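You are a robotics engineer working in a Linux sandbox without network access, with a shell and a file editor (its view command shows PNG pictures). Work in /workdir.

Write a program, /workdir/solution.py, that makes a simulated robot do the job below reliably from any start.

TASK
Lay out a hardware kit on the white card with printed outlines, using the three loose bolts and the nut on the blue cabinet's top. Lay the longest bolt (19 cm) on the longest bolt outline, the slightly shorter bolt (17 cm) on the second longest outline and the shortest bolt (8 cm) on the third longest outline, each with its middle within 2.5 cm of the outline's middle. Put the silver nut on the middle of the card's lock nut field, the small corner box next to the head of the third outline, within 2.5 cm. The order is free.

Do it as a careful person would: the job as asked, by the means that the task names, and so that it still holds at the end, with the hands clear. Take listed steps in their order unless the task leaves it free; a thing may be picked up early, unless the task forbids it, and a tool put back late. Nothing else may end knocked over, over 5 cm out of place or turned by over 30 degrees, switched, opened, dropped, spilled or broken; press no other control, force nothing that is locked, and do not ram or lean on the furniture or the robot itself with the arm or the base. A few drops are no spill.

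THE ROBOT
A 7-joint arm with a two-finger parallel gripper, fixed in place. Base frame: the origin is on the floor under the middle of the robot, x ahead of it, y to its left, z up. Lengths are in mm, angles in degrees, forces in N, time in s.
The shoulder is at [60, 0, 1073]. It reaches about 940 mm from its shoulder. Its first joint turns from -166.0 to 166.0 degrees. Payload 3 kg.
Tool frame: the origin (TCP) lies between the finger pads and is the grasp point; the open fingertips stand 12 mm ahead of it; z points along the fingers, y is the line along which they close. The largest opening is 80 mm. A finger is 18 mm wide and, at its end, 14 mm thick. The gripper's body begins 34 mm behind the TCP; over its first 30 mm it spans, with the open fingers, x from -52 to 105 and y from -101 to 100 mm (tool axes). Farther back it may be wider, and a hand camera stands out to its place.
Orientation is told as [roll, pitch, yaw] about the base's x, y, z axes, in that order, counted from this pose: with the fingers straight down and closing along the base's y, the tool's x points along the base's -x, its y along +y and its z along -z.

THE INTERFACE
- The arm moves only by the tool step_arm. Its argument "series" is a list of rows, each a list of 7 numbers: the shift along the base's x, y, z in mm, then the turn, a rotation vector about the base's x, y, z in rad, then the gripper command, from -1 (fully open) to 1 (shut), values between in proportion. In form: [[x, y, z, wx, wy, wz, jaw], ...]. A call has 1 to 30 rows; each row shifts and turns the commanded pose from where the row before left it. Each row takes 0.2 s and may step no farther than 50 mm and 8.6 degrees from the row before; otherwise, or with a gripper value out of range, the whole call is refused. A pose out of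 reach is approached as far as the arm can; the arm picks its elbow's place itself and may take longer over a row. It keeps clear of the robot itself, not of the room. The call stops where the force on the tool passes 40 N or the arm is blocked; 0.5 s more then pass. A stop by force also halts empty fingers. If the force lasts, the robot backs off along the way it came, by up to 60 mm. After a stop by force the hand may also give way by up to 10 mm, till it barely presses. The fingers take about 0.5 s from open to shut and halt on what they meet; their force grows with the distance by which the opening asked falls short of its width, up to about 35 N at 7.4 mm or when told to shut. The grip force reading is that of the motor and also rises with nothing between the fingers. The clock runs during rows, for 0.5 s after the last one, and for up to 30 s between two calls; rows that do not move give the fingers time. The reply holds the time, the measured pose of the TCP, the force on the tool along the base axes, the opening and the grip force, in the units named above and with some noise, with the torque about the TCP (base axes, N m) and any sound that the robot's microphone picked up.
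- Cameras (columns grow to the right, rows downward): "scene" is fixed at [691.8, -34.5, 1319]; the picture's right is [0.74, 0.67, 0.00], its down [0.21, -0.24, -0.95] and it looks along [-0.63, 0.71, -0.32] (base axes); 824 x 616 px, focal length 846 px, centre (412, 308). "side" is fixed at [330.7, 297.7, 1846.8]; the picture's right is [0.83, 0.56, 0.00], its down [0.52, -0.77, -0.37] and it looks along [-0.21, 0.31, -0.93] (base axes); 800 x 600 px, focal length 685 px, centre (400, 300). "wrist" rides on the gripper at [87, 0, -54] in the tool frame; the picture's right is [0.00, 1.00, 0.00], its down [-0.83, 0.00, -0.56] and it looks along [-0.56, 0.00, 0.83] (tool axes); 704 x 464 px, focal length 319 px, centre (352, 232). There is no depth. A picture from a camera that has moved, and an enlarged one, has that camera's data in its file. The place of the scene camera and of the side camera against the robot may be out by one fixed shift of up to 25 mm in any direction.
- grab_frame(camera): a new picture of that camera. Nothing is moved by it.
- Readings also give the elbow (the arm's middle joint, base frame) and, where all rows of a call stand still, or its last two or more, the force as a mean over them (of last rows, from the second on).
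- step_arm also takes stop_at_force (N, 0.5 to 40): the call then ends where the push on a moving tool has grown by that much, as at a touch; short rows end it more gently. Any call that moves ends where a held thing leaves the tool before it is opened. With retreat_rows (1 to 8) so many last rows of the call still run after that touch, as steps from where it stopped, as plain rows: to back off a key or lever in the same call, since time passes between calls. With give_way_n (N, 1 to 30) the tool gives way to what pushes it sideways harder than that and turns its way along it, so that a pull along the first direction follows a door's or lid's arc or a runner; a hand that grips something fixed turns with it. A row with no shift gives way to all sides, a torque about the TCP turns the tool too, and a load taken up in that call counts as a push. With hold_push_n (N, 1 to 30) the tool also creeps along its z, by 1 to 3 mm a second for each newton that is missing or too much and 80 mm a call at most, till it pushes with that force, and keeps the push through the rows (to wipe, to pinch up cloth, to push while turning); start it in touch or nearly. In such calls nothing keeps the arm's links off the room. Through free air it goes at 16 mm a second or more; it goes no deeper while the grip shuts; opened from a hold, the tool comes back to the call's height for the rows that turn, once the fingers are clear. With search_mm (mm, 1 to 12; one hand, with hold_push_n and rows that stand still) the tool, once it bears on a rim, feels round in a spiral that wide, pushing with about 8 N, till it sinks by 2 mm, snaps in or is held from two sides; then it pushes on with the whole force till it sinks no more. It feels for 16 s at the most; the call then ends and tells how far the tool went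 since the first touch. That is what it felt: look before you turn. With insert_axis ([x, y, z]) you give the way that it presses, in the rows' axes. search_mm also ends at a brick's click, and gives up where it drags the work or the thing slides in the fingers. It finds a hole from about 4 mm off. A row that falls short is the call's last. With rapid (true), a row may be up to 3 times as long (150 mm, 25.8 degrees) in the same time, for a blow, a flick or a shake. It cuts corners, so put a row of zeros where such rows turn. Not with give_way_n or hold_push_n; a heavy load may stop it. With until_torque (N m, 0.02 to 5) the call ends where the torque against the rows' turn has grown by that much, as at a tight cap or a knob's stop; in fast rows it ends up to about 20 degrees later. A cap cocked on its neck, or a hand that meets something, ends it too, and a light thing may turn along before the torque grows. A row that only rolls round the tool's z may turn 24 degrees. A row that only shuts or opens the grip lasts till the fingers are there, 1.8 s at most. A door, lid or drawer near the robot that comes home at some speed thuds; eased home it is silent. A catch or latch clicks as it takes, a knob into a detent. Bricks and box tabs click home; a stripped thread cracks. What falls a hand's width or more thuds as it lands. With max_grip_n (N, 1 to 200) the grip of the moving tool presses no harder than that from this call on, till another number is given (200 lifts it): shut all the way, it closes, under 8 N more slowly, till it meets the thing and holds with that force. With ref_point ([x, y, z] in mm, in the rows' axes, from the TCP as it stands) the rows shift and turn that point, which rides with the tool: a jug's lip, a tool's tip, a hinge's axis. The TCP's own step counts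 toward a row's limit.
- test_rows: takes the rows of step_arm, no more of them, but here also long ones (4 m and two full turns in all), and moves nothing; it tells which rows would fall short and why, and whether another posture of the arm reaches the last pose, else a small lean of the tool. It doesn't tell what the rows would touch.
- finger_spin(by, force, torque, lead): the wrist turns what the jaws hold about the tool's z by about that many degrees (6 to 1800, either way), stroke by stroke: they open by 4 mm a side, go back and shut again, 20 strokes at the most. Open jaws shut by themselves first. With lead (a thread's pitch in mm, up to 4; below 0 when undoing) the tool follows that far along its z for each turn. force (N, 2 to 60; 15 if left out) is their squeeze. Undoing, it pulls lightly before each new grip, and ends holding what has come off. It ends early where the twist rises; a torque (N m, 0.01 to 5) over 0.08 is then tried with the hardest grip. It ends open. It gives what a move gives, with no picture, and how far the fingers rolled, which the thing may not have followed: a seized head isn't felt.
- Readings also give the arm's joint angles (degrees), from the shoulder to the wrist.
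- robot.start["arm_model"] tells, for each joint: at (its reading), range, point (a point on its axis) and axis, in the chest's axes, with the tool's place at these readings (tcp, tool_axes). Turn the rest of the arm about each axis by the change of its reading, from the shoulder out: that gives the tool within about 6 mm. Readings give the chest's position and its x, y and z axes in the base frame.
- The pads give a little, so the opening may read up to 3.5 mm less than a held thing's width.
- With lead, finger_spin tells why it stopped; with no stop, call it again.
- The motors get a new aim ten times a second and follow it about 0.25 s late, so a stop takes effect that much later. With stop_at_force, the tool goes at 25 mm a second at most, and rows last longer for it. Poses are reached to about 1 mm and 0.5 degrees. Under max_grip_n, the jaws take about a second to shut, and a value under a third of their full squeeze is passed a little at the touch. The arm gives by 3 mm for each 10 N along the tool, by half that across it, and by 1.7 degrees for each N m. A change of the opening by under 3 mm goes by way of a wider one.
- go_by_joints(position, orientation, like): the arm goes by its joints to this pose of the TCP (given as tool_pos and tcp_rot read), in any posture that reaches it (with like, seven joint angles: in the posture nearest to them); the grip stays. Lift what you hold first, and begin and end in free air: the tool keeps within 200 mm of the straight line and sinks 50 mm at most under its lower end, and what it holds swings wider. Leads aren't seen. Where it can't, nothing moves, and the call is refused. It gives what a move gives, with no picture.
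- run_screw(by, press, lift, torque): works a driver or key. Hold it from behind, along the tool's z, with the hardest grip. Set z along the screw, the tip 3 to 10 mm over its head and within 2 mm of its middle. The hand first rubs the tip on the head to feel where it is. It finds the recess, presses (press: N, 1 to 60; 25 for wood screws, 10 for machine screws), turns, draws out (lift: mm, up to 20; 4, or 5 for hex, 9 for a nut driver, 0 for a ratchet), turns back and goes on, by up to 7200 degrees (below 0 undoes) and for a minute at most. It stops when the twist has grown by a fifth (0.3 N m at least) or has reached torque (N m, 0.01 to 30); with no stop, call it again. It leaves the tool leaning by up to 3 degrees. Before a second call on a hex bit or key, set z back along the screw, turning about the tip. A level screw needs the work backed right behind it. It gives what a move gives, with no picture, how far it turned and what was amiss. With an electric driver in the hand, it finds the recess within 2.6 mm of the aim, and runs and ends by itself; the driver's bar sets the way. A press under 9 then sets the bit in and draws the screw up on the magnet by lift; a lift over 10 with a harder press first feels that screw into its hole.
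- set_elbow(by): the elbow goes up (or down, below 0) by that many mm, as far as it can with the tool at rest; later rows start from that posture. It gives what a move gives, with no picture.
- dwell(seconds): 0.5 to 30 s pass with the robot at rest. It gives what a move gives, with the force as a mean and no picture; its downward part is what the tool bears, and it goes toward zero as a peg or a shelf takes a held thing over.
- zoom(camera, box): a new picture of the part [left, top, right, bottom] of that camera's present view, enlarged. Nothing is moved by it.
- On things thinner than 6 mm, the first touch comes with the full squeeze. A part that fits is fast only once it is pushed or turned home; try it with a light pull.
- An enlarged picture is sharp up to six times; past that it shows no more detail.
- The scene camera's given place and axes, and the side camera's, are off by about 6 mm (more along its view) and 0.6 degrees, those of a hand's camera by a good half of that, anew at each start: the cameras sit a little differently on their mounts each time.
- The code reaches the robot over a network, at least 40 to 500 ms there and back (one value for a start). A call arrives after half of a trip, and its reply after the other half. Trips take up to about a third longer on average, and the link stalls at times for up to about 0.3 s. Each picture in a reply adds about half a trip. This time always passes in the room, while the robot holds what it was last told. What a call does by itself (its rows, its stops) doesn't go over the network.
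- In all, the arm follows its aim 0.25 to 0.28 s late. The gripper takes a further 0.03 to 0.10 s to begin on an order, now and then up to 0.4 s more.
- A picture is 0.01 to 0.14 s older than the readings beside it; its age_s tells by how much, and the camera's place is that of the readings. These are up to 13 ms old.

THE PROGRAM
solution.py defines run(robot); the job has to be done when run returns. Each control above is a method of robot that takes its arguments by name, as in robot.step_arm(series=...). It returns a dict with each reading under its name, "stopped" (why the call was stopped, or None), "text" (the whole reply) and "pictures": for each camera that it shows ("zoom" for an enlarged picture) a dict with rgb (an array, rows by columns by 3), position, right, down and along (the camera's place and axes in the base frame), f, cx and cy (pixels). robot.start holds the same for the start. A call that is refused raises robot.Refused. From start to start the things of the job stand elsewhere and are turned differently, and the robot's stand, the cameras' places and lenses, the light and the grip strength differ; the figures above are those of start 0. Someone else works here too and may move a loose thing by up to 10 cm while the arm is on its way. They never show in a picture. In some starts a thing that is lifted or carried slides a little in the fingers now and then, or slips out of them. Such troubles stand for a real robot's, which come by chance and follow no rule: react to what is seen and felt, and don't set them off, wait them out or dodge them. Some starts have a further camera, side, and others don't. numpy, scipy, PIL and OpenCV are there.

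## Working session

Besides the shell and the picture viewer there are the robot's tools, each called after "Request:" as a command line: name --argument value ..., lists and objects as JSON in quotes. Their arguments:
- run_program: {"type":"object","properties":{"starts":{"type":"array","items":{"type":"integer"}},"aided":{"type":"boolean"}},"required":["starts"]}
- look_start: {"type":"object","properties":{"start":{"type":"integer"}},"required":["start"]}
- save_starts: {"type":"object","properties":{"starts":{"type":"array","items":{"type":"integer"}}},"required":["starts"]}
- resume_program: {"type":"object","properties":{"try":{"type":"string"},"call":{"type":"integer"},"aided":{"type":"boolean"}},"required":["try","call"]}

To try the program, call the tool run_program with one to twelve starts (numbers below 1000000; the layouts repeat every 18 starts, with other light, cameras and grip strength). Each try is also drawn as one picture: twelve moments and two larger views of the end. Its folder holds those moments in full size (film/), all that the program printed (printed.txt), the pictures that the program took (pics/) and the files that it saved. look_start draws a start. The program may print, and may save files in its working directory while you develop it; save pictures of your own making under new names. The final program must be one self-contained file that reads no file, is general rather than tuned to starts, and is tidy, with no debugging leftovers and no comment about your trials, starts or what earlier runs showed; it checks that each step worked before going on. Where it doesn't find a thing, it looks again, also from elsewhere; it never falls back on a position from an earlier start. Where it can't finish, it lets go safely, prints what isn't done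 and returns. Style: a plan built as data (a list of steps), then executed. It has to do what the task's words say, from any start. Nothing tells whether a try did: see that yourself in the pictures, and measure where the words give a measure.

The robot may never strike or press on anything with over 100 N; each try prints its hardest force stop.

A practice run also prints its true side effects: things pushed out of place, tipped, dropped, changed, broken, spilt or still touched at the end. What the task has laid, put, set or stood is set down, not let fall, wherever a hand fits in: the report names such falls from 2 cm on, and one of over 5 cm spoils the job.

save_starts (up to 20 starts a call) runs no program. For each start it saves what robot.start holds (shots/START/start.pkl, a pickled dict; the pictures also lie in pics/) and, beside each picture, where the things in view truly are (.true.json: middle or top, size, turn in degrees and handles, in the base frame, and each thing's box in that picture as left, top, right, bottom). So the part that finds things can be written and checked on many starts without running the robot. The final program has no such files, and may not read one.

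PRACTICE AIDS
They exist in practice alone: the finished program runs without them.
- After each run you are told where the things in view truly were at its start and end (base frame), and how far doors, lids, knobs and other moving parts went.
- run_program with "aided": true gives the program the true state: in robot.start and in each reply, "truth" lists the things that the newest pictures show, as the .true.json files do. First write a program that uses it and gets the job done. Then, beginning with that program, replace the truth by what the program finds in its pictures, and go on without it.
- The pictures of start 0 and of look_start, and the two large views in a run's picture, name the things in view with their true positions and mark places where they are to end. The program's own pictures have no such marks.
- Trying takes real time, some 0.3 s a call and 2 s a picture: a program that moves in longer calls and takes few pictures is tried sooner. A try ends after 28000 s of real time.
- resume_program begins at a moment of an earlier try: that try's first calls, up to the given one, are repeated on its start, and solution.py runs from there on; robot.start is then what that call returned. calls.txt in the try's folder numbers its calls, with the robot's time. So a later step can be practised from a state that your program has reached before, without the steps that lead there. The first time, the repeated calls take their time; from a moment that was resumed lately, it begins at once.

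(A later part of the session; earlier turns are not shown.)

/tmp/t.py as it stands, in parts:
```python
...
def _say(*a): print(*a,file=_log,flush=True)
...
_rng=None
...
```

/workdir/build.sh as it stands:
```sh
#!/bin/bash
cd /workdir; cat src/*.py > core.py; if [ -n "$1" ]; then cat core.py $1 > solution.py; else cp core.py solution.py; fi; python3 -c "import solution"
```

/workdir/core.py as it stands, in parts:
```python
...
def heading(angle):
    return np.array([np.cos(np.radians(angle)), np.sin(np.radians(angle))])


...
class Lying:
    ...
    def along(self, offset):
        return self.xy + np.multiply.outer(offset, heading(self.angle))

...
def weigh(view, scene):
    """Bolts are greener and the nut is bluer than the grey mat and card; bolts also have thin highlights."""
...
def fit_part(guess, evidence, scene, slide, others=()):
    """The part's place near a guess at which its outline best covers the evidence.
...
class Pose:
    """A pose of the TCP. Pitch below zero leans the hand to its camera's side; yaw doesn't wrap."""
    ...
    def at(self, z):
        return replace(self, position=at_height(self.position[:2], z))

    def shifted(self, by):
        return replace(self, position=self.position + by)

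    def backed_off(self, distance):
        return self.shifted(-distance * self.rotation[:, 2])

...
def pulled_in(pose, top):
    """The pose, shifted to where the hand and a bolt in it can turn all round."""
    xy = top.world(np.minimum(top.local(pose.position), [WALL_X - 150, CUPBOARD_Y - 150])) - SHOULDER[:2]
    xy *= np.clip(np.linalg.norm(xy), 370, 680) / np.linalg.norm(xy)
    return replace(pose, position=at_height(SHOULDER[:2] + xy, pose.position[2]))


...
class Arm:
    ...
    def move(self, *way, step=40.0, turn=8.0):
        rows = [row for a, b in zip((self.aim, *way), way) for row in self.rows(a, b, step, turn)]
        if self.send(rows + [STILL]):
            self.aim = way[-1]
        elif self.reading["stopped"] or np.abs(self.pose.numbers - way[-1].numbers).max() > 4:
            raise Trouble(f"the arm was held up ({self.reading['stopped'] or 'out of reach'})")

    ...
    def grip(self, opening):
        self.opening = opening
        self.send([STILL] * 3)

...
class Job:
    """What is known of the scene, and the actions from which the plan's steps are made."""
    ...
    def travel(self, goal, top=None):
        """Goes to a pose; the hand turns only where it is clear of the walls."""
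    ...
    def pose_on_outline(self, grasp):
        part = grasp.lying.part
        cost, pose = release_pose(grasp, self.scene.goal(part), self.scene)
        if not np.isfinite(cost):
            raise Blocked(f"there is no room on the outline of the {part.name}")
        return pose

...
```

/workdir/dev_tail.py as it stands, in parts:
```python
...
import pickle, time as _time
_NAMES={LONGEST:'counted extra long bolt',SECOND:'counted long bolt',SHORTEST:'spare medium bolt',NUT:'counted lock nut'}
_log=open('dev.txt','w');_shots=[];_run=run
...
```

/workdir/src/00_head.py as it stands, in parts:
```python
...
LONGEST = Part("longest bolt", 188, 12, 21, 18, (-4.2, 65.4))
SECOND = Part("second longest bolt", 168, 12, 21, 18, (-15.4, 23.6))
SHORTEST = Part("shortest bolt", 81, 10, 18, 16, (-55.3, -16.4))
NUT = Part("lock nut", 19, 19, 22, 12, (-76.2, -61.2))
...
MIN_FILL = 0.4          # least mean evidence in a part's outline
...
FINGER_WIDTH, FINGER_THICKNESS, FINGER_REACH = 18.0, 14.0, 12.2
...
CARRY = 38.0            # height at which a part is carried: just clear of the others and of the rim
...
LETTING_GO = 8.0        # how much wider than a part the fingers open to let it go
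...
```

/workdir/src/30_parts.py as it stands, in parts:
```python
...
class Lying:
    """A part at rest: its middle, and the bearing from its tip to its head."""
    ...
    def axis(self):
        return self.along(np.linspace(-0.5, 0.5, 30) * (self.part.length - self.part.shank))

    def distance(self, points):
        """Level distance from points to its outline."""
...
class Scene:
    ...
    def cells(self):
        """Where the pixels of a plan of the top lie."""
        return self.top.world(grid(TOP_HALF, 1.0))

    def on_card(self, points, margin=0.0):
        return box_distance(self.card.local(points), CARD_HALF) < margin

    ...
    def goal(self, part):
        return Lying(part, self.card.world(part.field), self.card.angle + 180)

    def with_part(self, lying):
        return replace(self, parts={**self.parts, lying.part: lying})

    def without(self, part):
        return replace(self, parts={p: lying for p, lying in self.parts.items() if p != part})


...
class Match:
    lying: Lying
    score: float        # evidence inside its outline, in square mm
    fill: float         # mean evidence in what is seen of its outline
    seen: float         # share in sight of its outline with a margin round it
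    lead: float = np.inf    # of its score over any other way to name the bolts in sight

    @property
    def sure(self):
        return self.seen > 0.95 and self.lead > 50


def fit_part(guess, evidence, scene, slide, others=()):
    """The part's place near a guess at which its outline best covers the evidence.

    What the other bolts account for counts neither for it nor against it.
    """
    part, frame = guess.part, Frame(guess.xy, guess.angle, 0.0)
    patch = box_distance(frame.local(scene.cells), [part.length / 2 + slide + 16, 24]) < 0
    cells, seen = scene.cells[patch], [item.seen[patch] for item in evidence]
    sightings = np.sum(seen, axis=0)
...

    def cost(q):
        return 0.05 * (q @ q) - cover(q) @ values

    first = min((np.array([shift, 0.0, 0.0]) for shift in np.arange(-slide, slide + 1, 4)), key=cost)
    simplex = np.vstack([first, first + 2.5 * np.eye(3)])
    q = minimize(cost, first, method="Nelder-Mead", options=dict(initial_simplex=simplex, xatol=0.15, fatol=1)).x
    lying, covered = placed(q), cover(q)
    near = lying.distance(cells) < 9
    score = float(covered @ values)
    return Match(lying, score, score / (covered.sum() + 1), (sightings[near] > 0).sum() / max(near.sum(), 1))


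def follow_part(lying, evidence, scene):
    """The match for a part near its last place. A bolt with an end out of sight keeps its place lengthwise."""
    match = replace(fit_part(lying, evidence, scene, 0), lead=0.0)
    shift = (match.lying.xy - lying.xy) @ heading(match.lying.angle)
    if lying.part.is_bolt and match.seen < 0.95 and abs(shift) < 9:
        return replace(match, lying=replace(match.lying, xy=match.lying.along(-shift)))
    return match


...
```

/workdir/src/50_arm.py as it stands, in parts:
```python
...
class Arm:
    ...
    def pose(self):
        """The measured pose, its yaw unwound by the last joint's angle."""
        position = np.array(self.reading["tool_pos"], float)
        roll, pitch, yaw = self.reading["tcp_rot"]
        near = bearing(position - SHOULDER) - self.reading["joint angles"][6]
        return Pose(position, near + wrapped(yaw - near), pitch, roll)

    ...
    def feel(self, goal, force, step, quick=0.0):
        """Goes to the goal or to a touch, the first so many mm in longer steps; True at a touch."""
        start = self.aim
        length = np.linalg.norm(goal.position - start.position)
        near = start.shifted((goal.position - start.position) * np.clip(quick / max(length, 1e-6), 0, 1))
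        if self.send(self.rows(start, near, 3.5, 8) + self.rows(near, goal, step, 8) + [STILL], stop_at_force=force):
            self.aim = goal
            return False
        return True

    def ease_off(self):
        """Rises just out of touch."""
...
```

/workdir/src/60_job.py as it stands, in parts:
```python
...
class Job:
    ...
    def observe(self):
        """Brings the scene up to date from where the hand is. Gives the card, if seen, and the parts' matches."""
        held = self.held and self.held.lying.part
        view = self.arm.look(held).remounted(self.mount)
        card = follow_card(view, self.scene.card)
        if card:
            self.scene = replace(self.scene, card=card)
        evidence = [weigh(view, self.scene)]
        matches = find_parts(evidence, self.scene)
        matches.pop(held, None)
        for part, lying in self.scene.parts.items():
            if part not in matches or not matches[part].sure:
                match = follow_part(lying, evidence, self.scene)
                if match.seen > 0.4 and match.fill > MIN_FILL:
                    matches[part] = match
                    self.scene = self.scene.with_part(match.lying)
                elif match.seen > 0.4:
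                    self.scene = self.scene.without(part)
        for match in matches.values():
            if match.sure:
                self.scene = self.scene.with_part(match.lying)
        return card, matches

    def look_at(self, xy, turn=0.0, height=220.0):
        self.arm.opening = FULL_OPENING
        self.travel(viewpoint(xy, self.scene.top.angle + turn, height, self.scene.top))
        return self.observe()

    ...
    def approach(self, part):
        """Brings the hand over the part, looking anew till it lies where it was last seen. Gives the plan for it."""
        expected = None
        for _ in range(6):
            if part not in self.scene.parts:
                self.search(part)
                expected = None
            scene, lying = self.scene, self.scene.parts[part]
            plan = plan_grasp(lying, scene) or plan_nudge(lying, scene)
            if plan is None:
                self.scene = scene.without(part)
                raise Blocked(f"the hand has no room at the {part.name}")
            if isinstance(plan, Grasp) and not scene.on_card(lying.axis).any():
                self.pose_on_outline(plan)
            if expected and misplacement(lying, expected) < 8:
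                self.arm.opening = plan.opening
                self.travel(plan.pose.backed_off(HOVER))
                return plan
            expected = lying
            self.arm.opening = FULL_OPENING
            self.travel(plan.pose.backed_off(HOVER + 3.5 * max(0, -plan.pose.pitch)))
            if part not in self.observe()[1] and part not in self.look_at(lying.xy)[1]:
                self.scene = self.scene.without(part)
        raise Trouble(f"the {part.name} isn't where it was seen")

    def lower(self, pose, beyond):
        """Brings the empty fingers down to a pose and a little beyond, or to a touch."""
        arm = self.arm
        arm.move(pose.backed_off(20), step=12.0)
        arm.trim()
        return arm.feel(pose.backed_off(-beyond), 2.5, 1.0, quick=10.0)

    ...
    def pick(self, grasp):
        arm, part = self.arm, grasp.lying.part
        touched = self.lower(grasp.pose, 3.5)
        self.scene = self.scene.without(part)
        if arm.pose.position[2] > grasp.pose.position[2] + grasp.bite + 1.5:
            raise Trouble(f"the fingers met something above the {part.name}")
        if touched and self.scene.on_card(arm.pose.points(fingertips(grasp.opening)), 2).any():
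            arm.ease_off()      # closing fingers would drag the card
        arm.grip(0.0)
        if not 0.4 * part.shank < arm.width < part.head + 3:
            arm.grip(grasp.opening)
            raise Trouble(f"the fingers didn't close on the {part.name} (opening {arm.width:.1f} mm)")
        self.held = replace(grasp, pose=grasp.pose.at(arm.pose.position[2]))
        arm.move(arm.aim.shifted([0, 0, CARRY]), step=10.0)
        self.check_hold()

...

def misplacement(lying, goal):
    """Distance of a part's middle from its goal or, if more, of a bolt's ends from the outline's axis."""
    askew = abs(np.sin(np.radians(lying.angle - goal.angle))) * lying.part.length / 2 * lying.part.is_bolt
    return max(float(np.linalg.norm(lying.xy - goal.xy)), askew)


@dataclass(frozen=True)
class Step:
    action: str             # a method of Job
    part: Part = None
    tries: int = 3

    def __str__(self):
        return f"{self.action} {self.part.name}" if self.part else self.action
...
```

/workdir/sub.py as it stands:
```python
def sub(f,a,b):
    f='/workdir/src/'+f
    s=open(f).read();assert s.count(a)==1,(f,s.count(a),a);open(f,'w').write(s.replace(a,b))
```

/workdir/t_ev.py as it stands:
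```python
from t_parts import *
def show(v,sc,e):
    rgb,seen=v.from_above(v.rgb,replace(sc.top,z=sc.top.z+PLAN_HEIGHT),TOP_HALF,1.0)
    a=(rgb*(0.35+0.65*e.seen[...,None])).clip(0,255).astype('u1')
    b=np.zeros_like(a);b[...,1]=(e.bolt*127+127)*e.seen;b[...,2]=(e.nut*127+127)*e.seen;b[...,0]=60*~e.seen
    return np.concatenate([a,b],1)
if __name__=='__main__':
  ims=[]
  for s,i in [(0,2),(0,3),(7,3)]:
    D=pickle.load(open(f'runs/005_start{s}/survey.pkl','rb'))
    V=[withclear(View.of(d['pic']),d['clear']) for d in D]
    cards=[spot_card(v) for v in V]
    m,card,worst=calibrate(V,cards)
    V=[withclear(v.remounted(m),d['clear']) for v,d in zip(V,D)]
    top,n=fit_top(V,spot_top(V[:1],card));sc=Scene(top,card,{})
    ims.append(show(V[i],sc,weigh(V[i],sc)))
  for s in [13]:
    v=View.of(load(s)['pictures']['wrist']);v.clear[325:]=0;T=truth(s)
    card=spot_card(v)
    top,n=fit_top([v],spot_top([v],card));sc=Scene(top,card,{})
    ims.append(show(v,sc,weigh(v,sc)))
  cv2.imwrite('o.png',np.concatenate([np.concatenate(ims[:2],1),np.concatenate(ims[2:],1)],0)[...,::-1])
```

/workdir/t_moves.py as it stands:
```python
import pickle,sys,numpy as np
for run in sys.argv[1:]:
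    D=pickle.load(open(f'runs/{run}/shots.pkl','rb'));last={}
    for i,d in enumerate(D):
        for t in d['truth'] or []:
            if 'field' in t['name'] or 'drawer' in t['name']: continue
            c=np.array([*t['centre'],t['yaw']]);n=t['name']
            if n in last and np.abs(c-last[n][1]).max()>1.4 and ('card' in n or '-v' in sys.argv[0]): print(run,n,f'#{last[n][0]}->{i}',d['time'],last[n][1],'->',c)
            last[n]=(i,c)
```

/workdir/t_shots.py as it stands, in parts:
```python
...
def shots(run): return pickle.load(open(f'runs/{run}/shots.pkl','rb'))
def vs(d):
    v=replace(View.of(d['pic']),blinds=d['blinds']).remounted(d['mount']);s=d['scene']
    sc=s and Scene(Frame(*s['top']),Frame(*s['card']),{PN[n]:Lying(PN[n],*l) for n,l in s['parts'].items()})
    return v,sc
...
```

```bash
cd /workdir && python t_moves.py 015_start8 015_start17 015_start2 015_start10 015_start13 015_start16 014_start51 014_start69; cat t_shots.py; cut -c1-210 runs/015_start8/dev.txt | sed -n '140,200p'
```

```text
015_start8 next kit card #7->8 62.4 [367. 439. 961. -45.] -> [362. 444. 961. -45.]
from t_ev import *
import sys
PN={p.name:p for p in PARTS}
def shots(run): return pickle.load(open(f'runs/{run}/shots.pkl','rb'))
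def vs(d):
    v=replace(View.of(d['pic']),blinds=d['blinds']).remounted(d['mount']);s=d['scene']
    sc=s and Scene(Frame(*s['top']),Frame(*s['card']),{PN[n]:Lying(PN[n],*l) for n,l in s['parts'].items()})
    return v,sc
def oncard(run,i,half=(150,130)):
    v,sc=vs(shots(run)[i]);e=weigh(v,sc);im=show(v,sc,e);w=im.shape[1]//2
    c=(sc.top.local(sc.card.xy)+TOP_HALF).astype(int)
    a=im[max(c[1]-130,0):c[1]+130];return cv2.resize(np.concatenate([a[:,max(c[0]-110,0):c[0]+110],a[:,w+max(c[0]-110,0):w+c[0]+110]],1),(880,520),interpolation=cv2.INTER_CUBIC)
if __name__=='__main__':
    ims=[oncard('007_start7',17),oncard('007_start3',17),oncard('007_start7',14),oncard('007_start7',19)]
    cv2.imwrite('o.png',np.concatenate([np.concatenate(ims[:2],1),np.concatenate(ims[2:],1)],0)[...,::-1])
    step 258.2 3  [264.9, 453.9, 976.3] [0.2, 0.1, 45.2] w 30.3 F [-0.2, 0.0, -0.2] j [50, -1, 16, 135, 1, 46, 20] 
    step 259.9 4  [266.2, 453.7, 1020.3] [0.2, 0.1, 45.2] w 30.3 F [0.2, 0.1, 0.7] j [50, -5, 16, 132, 2, 53, 19] 
check
    step 262.0 6  [334.1, 417.9, 1177.8] [0.1, 6.1, 45.4] w 80.1 F [0.3, 0.5, -0.5] j [45, -8, 11, 110, 3, 83, 10] 
  obs#26 2.5s card [0.1 0.2] | long e-0.3,-0.8,-1 f0.81 s1.00 SURE | shor e-0.3,-0.6,-0 f0.96 s1.00 SURE | seco e-0.1,-0.5,-1 f0.92 s1.00 SURE | lock e0.0,-0.7,0 f0.85 s1.00 SURE
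lay shortest bolt
    step 269.0 15  [176.9, 552.8, 1019.3] [-0.1, 0.5, 146.8] w 80.1 F [0.6, -0.6, -0.8] j [56, 6, 23, 119, -4, 55, -66] 
  obs#27 1.0s card  | shor e0.1,-0.4,0 f0.94 s1.00 SURE
    step 272.5 2  [178.1, 552.3, 1019.1] [-0.1, 0.5, 147.5] w 24.4 F [-0.7, 0.0, 0.2] j [56, 6, 23, 119, -4, 55, -67] 
pick [177.5 553.2 973.1 147.3   0.    0. ] open 24.0 bite 6.1 room 199 stretch 489
    step 274.1 4  [177.6, 552.1, 992.4] [-0.1, 0.5, 147.5] w 24.4 F [0.9, -0.3, -0.5] j [56, 9, 23, 121, -5, 52, -66] 
    step 275.4 2  [177.1, 554.7, 992.9] [-0.1, -0.2, 147.6] w 24.4 F [0.2, -0.1, 0.2] j [56, 9, 23, 120, -4, 52, -67] 
    step 279.5 18 2.5 [178.7, 553.7, 972.2] [0.0, -0.2, 147.5] w 24.4 F [0.7, 0.0, 0.0] j [56, 11, 23, 121, -5, 49, -66] stopped in row 16: the force on the tool changed by as much as was ask
    step 281.2 3  [178.7, 553.7, 972.3] [0.0, -0.2, 147.5] w 8.9 F [0.6, 0.5, 0.2] j [56, 11, 23, 122, -5, 49, -66] 
    step 283.1 5  [177.4, 555.6, 1011.5] [0.0, -0.2, 147.5] w 8.9 F [-0.1, 0.6, -1.3] j [55, 8, 23, 119, -3, 54, -67] 
carry_to_outline
    step 285.7 8  [306.2, 472.7, 1009.6] [0.0, 0.2, 134.9] w 8.9 F [0.4, 0.2, -0.6] j [46, 2, 16, 126, -1, 52, -72] 
  obs#28 2.5s card [ 0.5 -0. ] | seco e-0.1,-0.3,-0 f0.95 s0.72 | long e-0.3,-0.9,-1 f0.89 s0.68 | lock e-0.6,-0.0,0 f0.85 s0.94
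    step 290.0 2  [307.0, 472.7, 1009.2] [0.1, 0.2, 134.9] w 8.9 F [0.4, 0.5, -0.4] j [46, 2, 16, 126, -1, 52, -72] 
set_down [309.7 473.4 975.3 135.1   0.    0. ] room 195
    step 291.5 3  [306.9, 472.5, 1000.2] [0.1, 0.2, 134.9] w 8.9 F [0.1, -0.7, -0.3] j [46, 2, 16, 127, -1, 51, -72] 
    step 292.8 2  [310.3, 474.3, 998.6] [-0.2, -0.2, 135.5] w 8.9 F [-0.5, 0.1, -0.6] j [46, 3, 16, 126, -1, 50, -73] 
    step 296.9 21 4.0 [311.5, 475.2, 974.9] [-0.1, -0.2, 135.4] w 8.9 F [0.2, -1.0, -0.5] j [46, 5, 16, 127, -2, 47, -72] stopped in row 16: the force on the tool changed by as much as was ask
let_go
    step 298.2 2  [311.6, 475.2, 974.9] [-0.1, -0.2, 135.4] w 8.9 F [-0.6, -0.2, 0.1] j [46, 5, 16, 127, -2, 47, -72] 
    step 299.5 2  [311.6, 475.2, 975.9] [-0.1, -0.2, 135.4] w 8.9 F [0.4, -0.4, -0.3] j [46, 5, 16, 127, -2, 48, -72] 
    step 301.3 3  [311.6, 475.2, 975.9] [-0.1, -0.2, 135.4] w 18.3 F [0.4, 0.2, -0.3] j [46, 5, 16, 127, -2, 48, -72] 
    step 303.0 4  [311.0, 474.6, 1021.0] [-0.1, -0.2, 135.4] w 18.3 F [0.7, -0.1, 0.4] j [45, 1, 17, 125, 0, 54, -73] 
check
    step 306.7 14  [333.0, 416.0, 1179.2] [0.1, 6.1, 44.7] w 79.4 F [0.1, 0.5, 0.1] j [39, -8, 16, 110, 3, 84, 10] 
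  obs#29 3.2s card [-0.5  0.6] | long e-0.5,-0.8,-1 f0.81 s1.00 SURE | shor e-0.4,-0.5,-1 f0.83 s1.00 SURE | seco e-0.2,-0.5,-1 f0.92 s1.00 SURE | lock e-0.0,-0.6,0 f0.86 s1.00 SURE
inspect
check
    step 311.8 2  [331.7, 416.8, 1179.3] [0.0, 6.1, 44.9] w 79.4 F [0.4, -0.5, 0.2] j [39, -8, 16, 110, 3, 84, 10] 
  obs#30 3.1s card [-0.5  0.1] | long e-0.4,-1.1,-1 f0.81 s1.00 SURE | shor e-0.2,-0.9,-0 f0.86 s1.00 SURE | seco e-0.2,-0.9,-1 f0.92 s1.00 SURE | lock e-0.2,-0.7,0 f0.87 s1.00 SURE
```

```bash
cd /workdir && cat t_ev.py | head -30; cat > t_x.py <<'EOF'
from t_shots import *
S=shots('015_start17');ims=[]
for i in (11,12):
    v,sc=vs(S[i]);e=weigh(v,sc);l=sc.parts[SECOND]
    print(l.xy,l.angle,[ (t['centre'],t['yaw']) for t in S[i]['truth'] if t['name']=='counted long bolt'])
    for s in (0,10,20,30,38,-10,-20,-30,-38):
        m=fit_part(replace(l,xy=l.along(s)),[e],sc,0);print(s,(m.lying.xy-l.xy)@heading(l.angle),m.score,m.fill,m.seen)
    ims.append(cv2.resize(v.rgb.astype(np.uint8),(704,464)));ims.append(cv2.resize(show(v,sc,e),(704,464)))
cv2.imwrite('o.png',np.concatenate([np.concatenate(ims[:2],1),np.concatenate(ims[2:],1)],0)[...,::-1])
EOF
python t_x.py
```

```text
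from t_parts import *
def show(v,sc,e):
    rgb,seen=v.from_above(v.rgb,replace(sc.top,z=sc.top.z+PLAN_HEIGHT),TOP_HALF,1.0)
    a=(rgb*(0.35+0.65*e.seen[...,None])).clip(0,255).astype('u1')
    b=np.zeros_like(a);b[...,1]=(e.bolt*127+127)*e.seen;b[...,2]=(e.nut*127+127)*e.seen;b[...,0]=60*~e.seen
    return np.concatenate([a,b],1)
if __name__=='__main__':
  ims=[]
  for s,i in [(0,2),(0,3),(7,3)]:
    D=pickle.load(open(f'runs/005_start{s}/survey.pkl','rb'))
    V=[withclear(View.of(d['pic']),d['clear']) for d in D]
    cards=[spot_card(v) for v in V]
    m,card,worst=calibrate(V,cards)
    V=[withclear(v.remounted(m),d['clear']) for v,d in zip(V,D)]
    top,n=fit_top(V,spot_top(V[:1],card));sc=Scene(top,card,{})
    ims.append(show(V[i],sc,weigh(V[i],sc)))
  for s in [13]:
    v=View.of(load(s)['pictures']['wrist']);v.clear[325:]=0;T=truth(s)
    card=spot_card(v)
    top,n=fit_top([v],spot_top([v],card));sc=Scene(top,card,{})
    ims.append(show(v,sc,weigh(v,sc)))
  cv2.imwrite('o.png',np.concatenate([np.concatenate(ims[:2],1),np.concatenate(ims[2:],1)],0)[...,::-1])
[476.83111259 370.67801146] 233.74794019860477 [([482.0, 419.0, 968.0], 45.0)]
0 -4.6879632653618675 503.0378151240393 0.9543421717867873 0.8622273249138921
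10 14.349701665576836 -1.1201510902073162 -0.5283355018334017 0.8445078459343794
20 2.141106642627795 436.7821510512215 0.9475909005734032 1.0
30 30.874770090793685 -0.09595626948162428 -0.0875548342152471 0.7396298659859605
38 38.00104480996176 -0.10970147056128043 -0.09885674072847185 0.7034438775510204
-10 -10.646413326327076 -0.5527853629633128 -0.35599599026898693 0.8843484965304549
-20 -19.270569038458984 -0.49840873396719587 -0.3326253529286405 0.8300304878048781
-30 -30.443837134140654 -0.6928537635450152 -0.4092815212190012 0.7591776798825257
-38 -37.921104346477975 -0.5210856369811441 -0.3425748191372894 0.7104693140794224
[455.43275047 392.15321521] 224.89730976656227 [([482.0, 419.0, 968.0], 45.0)]
0 -1.6635494998706934 1233.5425546057445 0.5521190742005606 0.9330234159779615
10 -1.609036300353009 1233.195317906378 0.5521090848177115 0.9535456625021995
20 4.62110492489545 1205.295617052863 0.568776608213447 0.9302116971654109
30 15.050631959443916 1162.7937166126053 0.6033562956257487 0.8600179694519318
38 22.52691486940005 1108.328879784997 0.6140500692662602 0.8083961248654468
-10 -35.36832666475923 1827.1757300004977 0.9583472019728155 0.863481228668942
-20 -35.410003951323425 1827.24903869293 0.9586517705482155 0.8170075349838536
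-30 -35.65780014595842 1827.250079162447 0.960359996808905 0.7808195592286501
-38 -35.51677969424548 1827.27666902679 0.9594247805276674 0.7832817337461301
```

View /workdir/o.png

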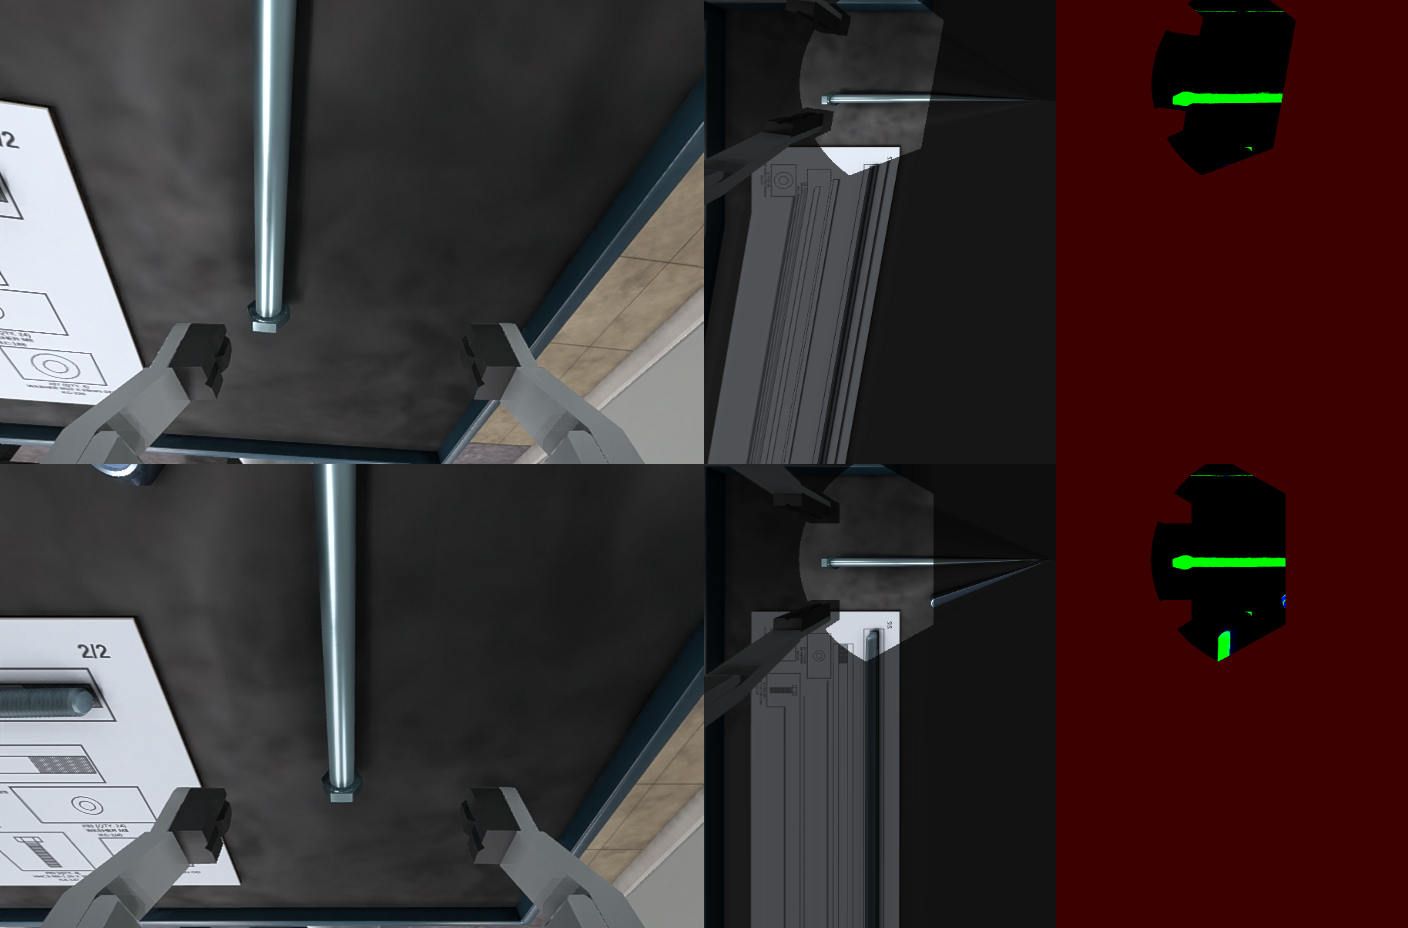

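```bash
cd /workdir && python - <<'EOF'
from sub import sub
sub('30_parts.py','''def fit_part(guess, evidence, scene, slide, others=()):''','''def misplacement(lying, goal):
    """Distance of a part's middle from its goal or, if more, of a bolt's ends from the goal's axis."""
    askew = abs(np.sin(np.radians(lying.angle - goal.angle))) * lying.part.length / 2 * lying.part.is_bolt
    return max(float(np.linalg.norm(lying.xy - goal.xy)), askew)


def share_seen(lying, evidence, scene):
    """Share in sight of a part's outline with a margin round it."""
    near = lying.distance(scene.cells[::2, ::2]) < 9
    return np.any([item.seen[::2, ::2][near] for item in evidence], axis=0).sum() / max(near.sum(), 1)


def fit_part(guess, evidence, scene, slide, others=()):''')
sub('30_parts.py','''    near = lying.distance(cells) < 9
    score = float(covered @ values)
    return Match(lying, score, score / (covered.sum() + 1), (sightings[near] > 0).sum() / max(near.sum(), 1))
''','''    score = float(covered @ values)
    return Match(lying, score, score / (covered.sum() + 1), share_seen(lying, evidence, scene))
''')
sub('30_parts.py','''    seen: float         # share in sight of its outline with a margin round it
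''','''    seen: float         # share of it in sight
''')
sub('30_parts.py','''    """The match for a part near its last place. A bolt with an end out of sight keeps its place lengthwise."""
    match = replace(fit_part(lying, evidence, scene, 0), lead=0.0)
    shift = (match.lying.xy - lying.xy) @ heading(match.lying.angle)
    if lying.part.is_bolt and match.seen < 0.95 and abs(shift) < 9:
        return replace(match, lying=replace(match.lying, xy=match.lying.along(-shift)))
    return match
''','''    """The match for a part that still lies at its last place; None if it is gone.

    A bolt with an end out of sight keeps its place lengthwise.
    """
    match = fit_part(lying, evidence, scene, 48 * lying.part.is_bolt)
    found = match.lying
    if match.fill < MIN_FILL or misplacement(found, lying) > 12:
        return None
    if lying.part.is_bolt and match.seen < 0.95:
        found = replace(found, xy=found.along((lying.xy - found.xy) @ heading(found.angle)))
    return replace(match, lying=found, lead=0.0)
''')
sub('60_job.py','''def misplacement(lying, goal):
    """Distance of a part's middle from its goal or, if more, of a bolt's ends from the outline's axis."""
    askew = abs(np.sin(np.radians(lying.angle - goal.angle))) * lying.part.length / 2 * lying.part.is_bolt
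    return max(float(np.linalg.norm(lying.xy - goal.xy)), askew)


''','')
sub('60_job.py','''        for part, lying in self.scene.parts.items():
            if part not in matches or not matches[part].sure:
                match = follow_part(lying, evidence, self.scene)
                if match.seen > 0.4 and match.fill > MIN_FILL:
                    matches[part] = match
                    self.scene = self.scene.with_part(match.lying)
                elif match.seen > 0.4:
                    self.scene = self.scene.without(part)
        for match in matches.values():
            if match.sure:
                self.scene = self.scene.with_part(match.lying)
        return card, matches
''','''        parts = {part: match.lying for part, match in matches.items() if match.sure}
        for part, lying in self.scene.parts.items():
            if part in parts:
                continue
            if share_seen(lying, evidence, self.scene) < 0.4:
                parts[part] = lying
            elif match := follow_part(lying, evidence, self.scene):
                parts[part], matches[part] = match.lying, match
        self.scene = replace(self.scene, parts=parts)
        return card, matches
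''')
sub('60_job.py','''            if part not in self.observe()[1] and part not in self.look_at(lying.xy)[1]:
                self.scene = self.scene.without(part)
''','''            if part not in self.observe()[1] or part not in self.scene.parts:
                if part not in self.look_at(lying.xy)[1]:
                    self.scene = self.scene.without(part)
''')
sub('60_job.py','''        return arm.feel(pose.backed_off(-beyond), 2.5, 1.0, quick=10.0)''','''        arm.feel(pose.backed_off(-beyond), 2.5, 1.0, quick=10.0)''')
sub('60_job.py','''        touched = self.lower(grasp.pose, 3.5)''','''        self.lower(grasp.pose, 3.5)''')
sub('60_job.py','''        if touched and self.scene.on_card(''','''        if self.scene.on_card(''')
sub('50_arm.py','''the first so many mm in longer steps; True at a touch."""''','''the first so many mm in longer steps."""''')
sub('50_arm.py','''            self.aim = goal
            return False
        return True

    def ease_off''','''            self.aim = goal

    def ease_off''')
EOF
grep -n "feel(" src/*.py; ./build.sh
cat > t_follow.py <<'EOF'
from t_shots import *
import glob
from multiprocessing import Pool
NAMES={LONGEST:'counted extra long bolt',SECOND:'counted long bolt',SHORTEST:'spare medium bolt',NUT:'counted lock nut'}
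def one(run):
    out=[];rng=np.random.default_rng(0)
    for i,d in enumerate(shots(run)):
        v,sc=vs(d)
        if not sc: continue
        T={t['name']:t for t in d['truth'] or []}
        c=T.get('next kit card')
        if c and np.linalg.norm(sc.card.xy-c['centre'][:2])>10: continue
        e=[weigh(v,sc)]
        for p,l in sc.parts.items():
            t=T.get(NAMES[p])
            if not t or d['held']==p.name: continue
            tl=Lying(p,np.array(t['centre'][:2]),t['yaw']+180)
            s=share_seen(l,e,sc)
            if misplacement(l,tl)<7 and s>0.4:
                m=follow_part(l,e,sc);f=fit_part(l,e,sc,48*p.is_bolt)
                out.append(('stay',run,i,p.name,round(s,2),m is not None,round(misplacement(f.lying,l),1),round(f.fill,2),bool(d['held'])))
                if p.is_bolt and s>0.7:
                    k=rng.choice([-1,1])*rng.uniform(22,90)
                    g=replace(l,xy=l.along(k))
                    if share_seen(g,e,sc)>0.7:
                        m=follow_part(g,e,sc);out.append(('slid',run,i,p.name,round(share_seen(g,e,sc),2),m is not None,round(k),m and round(m.fill,2),bool(d['held'])))
    return out
if __name__=='__main__':
    runs=[f.split('/')[1] for f in sorted(glob.glob('runs/01[0145]_*/shots.pkl'))]
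    R=sum(Pool(4).map(one,runs),[])
    st=[r for r in R if r[0]=='stay'];sl=[r for r in R if r[0]=='slid']
    print(len(st),'lost',sum(not r[5] for r in st),len(sl),'wrongly kept',sum(r[5] for r in sl))
    for r in st:
        if not r[5]:print(r)
    for r in sl:
        if r[5]:print(r)
EOF
nproc; time OMP_NUM_THREADS=1 python t_follow.py | head -70
```

```text
src/50_arm.py:69:    def feel(self, goal, force, step, quick=0.0):
src/60_job.py:156:        arm.feel(pose.backed_off(-beyond), 2.5, 1.0, quick=10.0)
src/60_job.py:162:            arm.feel(arm.aim.shifted(nudge.shift), 12.0, 3.0)
src/60_job.py:234:        arm.feel(below, 4.0, 1.0, quick=14.0)
src/60_job.py:237:            arm.feel(below, 14.0, 1.0)      # a bolt that has tipped in the fingers comes level
src/60_job.py:258:                arm.feel(arm.aim.at(self.scene.top.z + FINGER_REACH), 3.0, 1.0)
2
726 lost 0 396 wrongly kept 2
('slid', '010_start32', 5, 'longest bolt', np.float64(0.74), True, 40, np.float64(0.92), False)
('slid', '011_start45', 11, 'longest bolt', np.float64(0.71), True, 22, np.float64(0.92), False)
real	1m53.573s
user	3m34.700s
sys	0m8.149s
```

```bash
cd /workdir && cat > dev_stray.py <<'EOF'

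# ======== development only: parts are set down gently at random places on the way, unknown to the program
_carry=Job.carry_to_outline;_seen=set();_rng=None
def _carry2(s):
    global _rng
    if _rng is None:_rng=np.random.default_rng(int(np.asarray(s.robot.start['pictures']['wrist']['rgb']).sum()))
    part=s.held.lying.part
    if part not in _seen and part is not LONGEST:
        _seen.add(part);arm=s.arm
        goal=s.pose_on_outline(s.held).shifted([0,0,CARRY-3])
        a,b=pulled_in(arm.aim,s.scene.top).numbers,pulled_in(goal,s.scene.top).numbers
        q=a+(b-a)*_rng.uniform(0.55,0.95)
        s.travel(Pose(q[:3],*q[3:]));z=arm.aim.position[2]
        _say('STRAY',part.name,q.round())
        arm.feel(arm.aim.at(s.scene.top.z+FINGER_REACH),3.0,1.0,quick=12.0)
        arm.ease_off();arm.grip(part.across+LETTING_GO);arm.move(arm.aim.at(z),step=15.0);arm.grip(0.0)
    return _carry(s)
Job.carry_to_outline=_carry2
EOF
cat dev_tail.py dev_stray.py > /tmp/t.py; ./build.sh /tmp/t.py
```

```text
(no output)
```

Request:
run_program --starts '[19,21,22,25,29,30]' --aided true

```text
start 19: the program ran to its end; ended at 326 s after 157 calls; force stops 0; side effects: none; picture: runs/016_start19/film.png
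truly, at the start (base frame, mm): counted extra long bolt middle [333.0, 633.0, 968.0], turned 45.0 degrees; next card extra long bolt field top [398.0, 500.0, 963.0], turned -45.0 degrees; counted long bolt middle [533.0, 395.0, 968.0], turned 45.0 degrees; next card long bolt field top [361.0, 479.0, 963.0], turned -45.0 degrees; spare medium bolt middle [333.0, 739.0, 967.0], turned 135.0 degrees; next card medium bolt field top [304.0, 479.0, 963.0], turned -45.0 degrees; counted lock nut middle [501.0, 495.0, 966.0], turned 85.0 degrees; next card lock nut field top [258.0, 462.0, 963.0], turned -45.0 degrees; next kit card middle [355.0, 451.0, 961.0], turned -45.0 degrees
truly, at the end (base frame, mm): counted extra long bolt middle [400.0, 508.0, 970.0], turned -41.0 degrees; next card extra long bolt field top [398.0, 500.0, 963.0], turned -45.0 degrees; counted long bolt middle [360.0, 480.0, 970.0], turned -44.0 degrees; next card long bolt field top [361.0, 479.0, 963.0], turned -45.0 degrees; spare medium bolt middle [308.0, 474.0, 969.0], turned -45.0 degrees; next card medium bolt field top [305.0, 479.0, 963.0], turned -45.0 degrees; counted lock nut middle [258.0, 463.0, 969.0], turned 86.0 degrees; next card lock nut field top [258.0, 462.0, 963.0], turned -45.0 degrees; next kit card middle [355.0, 451.0, 961.0], turned -45.0 degrees; top parts cabinet drawer middle [258.0, 471.0, 863.0], slid to 0.0 (shut 0.0, open 375.0); second parts cabinet drawer middle [258.0, 471.0, 755.0], slid to 0.0 (shut 0.0, open 375.0)
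truly, parts that move: top parts cabinet drawer slides from 0 (shut) to 375 (open) mm: 0 at the start, 0 to 0 on the way, 0 at the end; second parts cabinet drawer slides from 0 (shut) to 375 (open) mm: 0 at the start, 0 to 0 on the way, 0 at the end; third parts cabinet drawer slides from 0 (shut) to 375 (open) mm: 0 at the start, 0 to 0 on the way, 0 at the end
lay second longest bolt: the second longest bolt slipped out of the fingers
lay shortest bolt: the shortest bolt slipped out of the fingers
lay lock nut: the lock nut slipped out of the fingers
done: the longest bolt lies on its outline, 7 mm off
done: the second longest bolt lies on its outline, 1 mm off
done: the shortest bolt lies on its outline, 6 mm off
done: the lock nut lies on its outline, 0 mm off

start 21: the program ran to its end; ended at 314 s after 145 calls; force stops 0; side effects: none; picture: runs/016_start21/film.png
truly, at the start (base frame, mm): counted extra long bolt middle [592.0, 350.0, 968.0], turned 0.0 degrees; next card extra long bolt field top [585.0, 0.0, 963.0], turned -90.0 degrees; counted long bolt middle [568.0, -182.0, 968.0], turned 0.0 degrees; next card long bolt field top [544.0, 11.0, 963.0], turned -90.0 degrees; spare medium bolt middle [636.0, 132.0, 967.0], turned 90.0 degrees; next card medium bolt field top [504.0, 51.0, 963.0], turned -90.0 degrees; counted lock nut middle [637.0, -125.0, 966.0], turned -108.0 degrees; next card lock nut field top [459.0, 72.0, 963.0], turned -90.0 degrees; next kit card middle [520.0, -4.0, 961.0], turned -90.0 degrees; top parts cabinet drawer middle [466.0, 100.0, 863.0], slid to 0.0 (shut 0.0, open 375.0)
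truly, at the end (base frame, mm): counted extra long bolt middle [586.0, 0.0, 970.0], turned -90.0 degrees; next card extra long bolt field top [585.0, 0.0, 963.0], turned -90.0 degrees; counted long bolt middle [544.0, 13.0, 970.0], turned -90.0 degrees; next card long bolt field top [544.0, 11.0, 963.0], turned -90.0 degrees; spare medium bolt middle [503.0, 54.0, 969.0], turned -90.0 degrees; next card medium bolt field top [504.0, 51.0, 963.0], turned -90.0 degrees; counted lock nut middle [459.0, 73.0, 969.0], turned -105.0 degrees; next card lock nut field top [459.0, 72.0, 963.0], turned -90.0 degrees; next kit card middle [520.0, -4.0, 961.0], turned -90.0 degrees; top parts cabinet drawer middle [466.0, 100.0, 863.0], slid to 0.0 (shut 0.0, open 375.0); second parts cabinet drawer middle [466.0, 100.0, 755.0], slid to 0.0 (shut 0.0, open 375.0)
truly, parts that move: top parts cabinet drawer slides from 0 (shut) to 375 (open) mm: 0 at the start, 0 to 0 on the way, 0 at the end; second parts cabinet drawer slides from 0 (shut) to 375 (open) mm: 0 at the start, 0 to 0 on the way, 0 at the end; third parts cabinet drawer slides from 0 (shut) to 375 (open) mm: 0 at the start, 0 to 0 on the way, 0 at the end; fourth parts cabinet drawer slides from 0 (shut) to 375 (open) mm: 0 at the start, 0 to 0 on the way, 0 at the end
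lay second longest bolt: the second longest bolt slipped out of the fingers
lay shortest bolt: the shortest bolt slipped out of the fingers
lay lock nut: the lock nut slipped out of the fingers
done: the longest bolt lies on its outline, 1 mm off
done: the second longest bolt lies on its outline, 1 mm off
done: the shortest bolt lies on its outline, 2 mm off
done: the lock nut lies on its outline, 1 mm off

start 22: the program ran to its end; ended at 386 s after 153 calls; force stops 0; side effects: none; picture: runs/016_start22/film.png
truly, at the start (base frame, mm): counted extra long bolt middle [263.0, 793.0, 968.0], turned 45.0 degrees; next card extra long bolt field top [405.0, 494.0, 963.0], turned -45.0 degrees; counted long bolt middle [411.0, 292.0, 968.0], turned 45.0 degrees; next card long bolt field top [367.0, 472.0, 963.0], turned -45.0 degrees; spare medium bolt middle [567.0, 488.0, 967.0], turned 135.0 degrees; next card medium bolt field top [311.0, 472.0, 963.0], turned -45.0 degrees; counted lock nut middle [547.0, 590.0, 966.0], turned 62.0 degrees; next card lock nut field top [265.0, 456.0, 963.0], turned -45.0 degrees
truly, at the end (base frame, mm): counted extra long bolt middle [402.0, 497.0, 970.0], turned -45.0 degrees; next card extra long bolt field top [405.0, 494.0, 963.0], turned -45.0 degrees; counted long bolt middle [371.0, 477.0, 970.0], turned -49.0 degrees; next card long bolt field top [367.0, 472.0, 963.0], turned -45.0 degrees; spare medium bolt middle [311.0, 472.0, 969.0], turned -45.0 degrees; next card medium bolt field top [311.0, 472.0, 963.0], turned -45.0 degrees; counted lock nut middle [349.0, 478.0, 974.0], turned 44.0 degrees; next card lock nut field top [265.0, 456.0, 963.0], turned -45.0 degrees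; next kit card middle [361.0, 445.0, 961.0], turned -45.0 degrees; top parts cabinet drawer middle [259.0, 471.0, 863.0], slid to 0.0 (shut 0.0, open 375.0); second parts cabinet drawer middle [259.0, 471.0, 755.0], slid to 0.0 (shut 0.0, open 375.0)
truly, parts that move: top parts cabinet drawer slides from 0 (shut) to 375 (open) mm: 0 at the start, 0 to 0 on the way, 0 at the end; second parts cabinet drawer slides from 0 (shut) to 375 (open) mm: 0 at the start, 0 to 0 on the way, 0 at the end; third parts cabinet drawer slides from 0 (shut) to 375 (open) mm: 0 at the start, 0 to 0 on the way, 0 at the end
lay second longest bolt: the second longest bolt slipped out of the fingers
lay shortest bolt: the shortest bolt slipped out of the fingers
lay lock nut: the lock nut slipped out of the fingers
lay lock nut: the hand has no room at the lock nut
lay lock nut: the hand has no room at the lock nut
lay lock nut: the hand has no room at the lock nut
lay lock nut: the hand has no room at the lock nut
lay lock nut: the hand has no room at the lock nut
lay lock nut: the hand has no room at the lock nut
lay lock nut: the hand has no room at the lock nut
lay lock nut: the hand has no room at the lock nut
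lay lock nut: the hand has no room at the lock nut
lay lock nut: the hand has no room at the lock nut
lay lock nut: the hand has no room at the lock nut
lay lock nut: the hand has no room at the lock nut
done: the longest bolt lies on its outline, 4 mm off
done: the second longest bolt lies on its outline, 7 mm off
done: the shortest bolt lies on its outline, 1 mm off
NOT DONE: the lock nut doesn't lie on its outline

start 25: the program ran to its end; ended at 311 s after 160 calls; force stops 0; side effects: none; picture: runs/016_start25/film.png
truly, at the start (base frame, mm): counted extra long bolt middle [54.0, 721.0, 968.0], turned 45.0 degrees; next card extra long bolt field top [394.0, 504.0, 963.0], turned -45.0 degrees; counted long bolt middle [620.0, 441.0, 968.0], turned 45.0 degrees; next card long bolt field top [357.0, 483.0, 963.0], turned -45.0 degrees; spare medium bolt middle [187.0, 563.0, 967.0], turned 135.0 degrees; next card medium bolt field top [300.0, 483.0, 963.0], turned -45.0 degrees; counted lock nut middle [480.0, 556.0, 966.0], turned -176.0 degrees; next card lock nut field top [254.0, 466.0, 963.0], turned -45.0 degrees; next kit card middle [351.0, 455.0, 961.0], turned -45.0 degrees; top parts cabinet drawer middle [259.0, 471.0, 863.0], slid to 0.0 (shut 0.0, open 375.0)
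truly, at the end (base frame, mm): counted extra long bolt middle [395.0, 506.0, 970.0], turned -45.0 degrees; next card extra long bolt field top [394.0, 504.0, 963.0], turned -45.0 degrees; counted long bolt middle [358.0, 484.0, 970.0], turned -45.0 degrees; next card long bolt field top [357.0, 483.0, 963.0], turned -45.0 degrees; spare medium bolt middle [301.0, 483.0, 969.0], turned -45.0 degrees; next card medium bolt field top [300.0, 483.0, 963.0], turned -45.0 degrees; counted lock nut middle [253.0, 465.0, 969.0], turned 61.0 degrees; next card lock nut field top [254.0, 467.0, 963.0], turned -45.0 degrees; next kit card middle [351.0, 455.0, 961.0], turned -45.0 degrees; top parts cabinet drawer middle [259.0, 471.0, 863.0], slid to 0.0 (shut 0.0, open 375.0); second parts cabinet drawer middle [259.0, 471.0, 755.0], slid to 0.0 (shut 0.0, open 375.0)
truly, parts that move: top parts cabinet drawer slides from 0 (shut) to 375 (open) mm: 0 at the start, 0 to 0 on the way, 0 at the end; right store cupboard door turns from 0 (shut) to 105 (open) degrees: 0 at the start, 0 to 0 on the way, 0 at the end; second parts cabinet drawer slides from 0 (shut) to 375 (open) mm: 0 at the start, 0 to 0 on the way, 0 at the end; third parts cabinet drawer slides from 0 (shut) to 375 (open) mm: 0 at the start, 0 to 0 on the way, 0 at the end
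lay second longest bolt: the second longest bolt slipped out of the fingers
lay second longest bolt: the hand has no room at the second longest bolt
lay shortest bolt: the shortest bolt slipped out of the fingers
lay lock nut: the lock nut slipped out of the fingers
done: the longest bolt lies on its outline, 1 mm off
done: the second longest bolt lies on its outline, 2 mm off
done: the shortest bolt lies on its outline, 2 mm off
done: the lock nut lies on its outline, 1 mm off

start 29: the program ran to its end; ended at 364 s after 180 calls; force stops 0; side effects: none; picture: runs/016_start29/film.png
truly, at the start (base frame, mm): counted extra long bolt middle [282.0, 634.0, 968.0], turned 45.0 degrees; next card extra long bolt field top [411.0, 558.0, 963.0], turned -45.0 degrees; counted long bolt middle [634.0, 388.0, 968.0], turned 45.0 degrees; next card long bolt field top [374.0, 537.0, 963.0], turned -45.0 degrees; spare medium bolt middle [286.0, 784.0, 967.0], turned 135.0 degrees; next card medium bolt field top [317.0, 537.0, 963.0], turned -45.0 degrees; counted lock nut middle [594.0, 495.0, 966.0], turned -34.0 degrees; next card lock nut field top [271.0, 520.0, 963.0], turned -45.0 degrees; next kit card middle [368.0, 509.0, 961.0], turned -45.0 degrees
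truly, at the end (base frame, mm): counted extra long bolt middle [412.0, 558.0, 970.0], turned -45.0 degrees; next card extra long bolt field top [412.0, 558.0, 963.0], turned -45.0 degrees; counted long bolt middle [374.0, 538.0, 970.0], turned -45.0 degrees; next card long bolt field top [374.0, 537.0, 963.0], turned -45.0 degrees; spare medium bolt middle [319.0, 537.0, 969.0], turned -45.0 degrees; next card medium bolt field top [318.0, 537.0, 963.0], turned -45.0 degrees; counted lock nut middle [270.0, 521.0, 969.0], turned -33.0 degrees; next card lock nut field top [271.0, 521.0, 963.0], turned -45.0 degrees; next kit card middle [368.0, 509.0, 961.0], turned -45.0 degrees; top parts cabinet drawer middle [294.0, 435.0, 863.0], slid to 0.0 (shut 0.0, open 375.0); second parts cabinet drawer middle [294.0, 435.0, 755.0], slid to 0.0 (shut 0.0, open 375.0)
truly, parts that move: top parts cabinet drawer slides from 0 (shut) to 375 (open) mm: 0 at the start, 0 to 0 on the way, 0 at the end; second parts cabinet drawer slides from 0 (shut) to 375 (open) mm: 0 at the start, 0 to 0 on the way, 0 at the end; third parts cabinet drawer slides from 0 (shut) to 375 (open) mm: 0 at the start, 0 to 0 on the way, 0 at the end; fourth parts cabinet drawer slides from 0 (shut) to 375 (open) mm: 0 at the start, 0 to 0 on the way, 0 at the end
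lay second longest bolt: the second longest bolt slipped out of the fingers
lay shortest bolt: the shortest bolt slipped out of the fingers
lay lock nut: the lock nut slipped out of the fingers
done: the longest bolt lies on its outline, 1 mm off
done: the second longest bolt lies on its outline, 0 mm off
done: the shortest bolt lies on its outline, 1 mm off
done: the lock nut lies on its outline, 1 mm off

start 30: the program ran to its end; ended at 338 s after 161 calls; force stops 0; side effects: none; picture: runs/016_start30/film.png
truly, at the start (base frame, mm): counted extra long bolt middle [722.0, 367.0, 968.0], turned 0.0 degrees; next card extra long bolt field top [748.0, 154.0, 963.0], turned -90.0 degrees; counted long bolt middle [624.0, -133.0, 968.0], turned 0.0 degrees; next card long bolt field top [707.0, 165.0, 963.0], turned -90.0 degrees; spare medium bolt middle [807.0, 115.0, 967.0], turned 90.0 degrees; next card medium bolt field top [667.0, 205.0, 963.0], turned -90.0 degrees; counted lock nut middle [855.0, -9.0, 966.0], turned -163.0 degrees; next card lock nut field top [622.0, 226.0, 963.0], turned -90.0 degrees; top parts cabinet drawer middle [566.0, 150.0, 863.0], slid to 0.0 (shut 0.0, open 375.0); next kit card middle [683.0, 150.0, 961.0], turned -90.0 degrees
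truly, at the end (base frame, mm): counted extra long bolt middle [748.0, 158.0, 970.0], turned -90.0 degrees; next card extra long bolt field top [748.0, 154.0, 963.0], turned -90.0 degrees; counted long bolt middle [708.0, 166.0, 970.0], turned -90.0 degrees; next card long bolt field top [707.0, 166.0, 963.0], turned -90.0 degrees; spare medium bolt middle [666.0, 203.0, 969.0], turned -90.0 degrees; next card medium bolt field top [667.0, 205.0, 963.0], turned -90.0 degrees; counted lock nut middle [620.0, 226.0, 969.0], turned -164.0 degrees; next card lock nut field top [623.0, 226.0, 963.0], turned -90.0 degrees; next kit card middle [683.0, 150.0, 961.0], turned -90.0 degrees; top parts cabinet drawer middle [566.0, 150.0, 863.0], slid to 0.0 (shut 0.0, open 375.0); second parts cabinet drawer middle [566.0, 150.0, 755.0], slid to 0.0 (shut 0.0, open 375.0)
truly, parts that move: top parts cabinet drawer slides from 0 (shut) to 375 (open) mm: 0 at the start, 0 to 0 on the way, 0 at the end; second parts cabinet drawer slides from 0 (shut) to 375 (open) mm: 0 at the start, 0 to 0 on the way, 0 at the end; third parts cabinet drawer slides from 0 (shut) to 375 (open) mm: 0 at the start, 0 to 0 on the way, 0 at the end; fourth parts cabinet drawer slides from 0 (shut) to 375 (open) mm: 0 at the start, 0 to 0 on the way, 0 at the end
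lay second longest bolt: the second longest bolt slipped out of the fingers
lay shortest bolt: the shortest bolt slipped out of the fingers
lay lock nut: the lock nut slipped out of the fingers
done: the longest bolt lies on its outline, 4 mm off
done: the second longest bolt lies on its outline, 1 mm off
done: the shortest bolt lies on its outline, 2 mm off
done: the lock nut lies on its outline, 2 mm off
```

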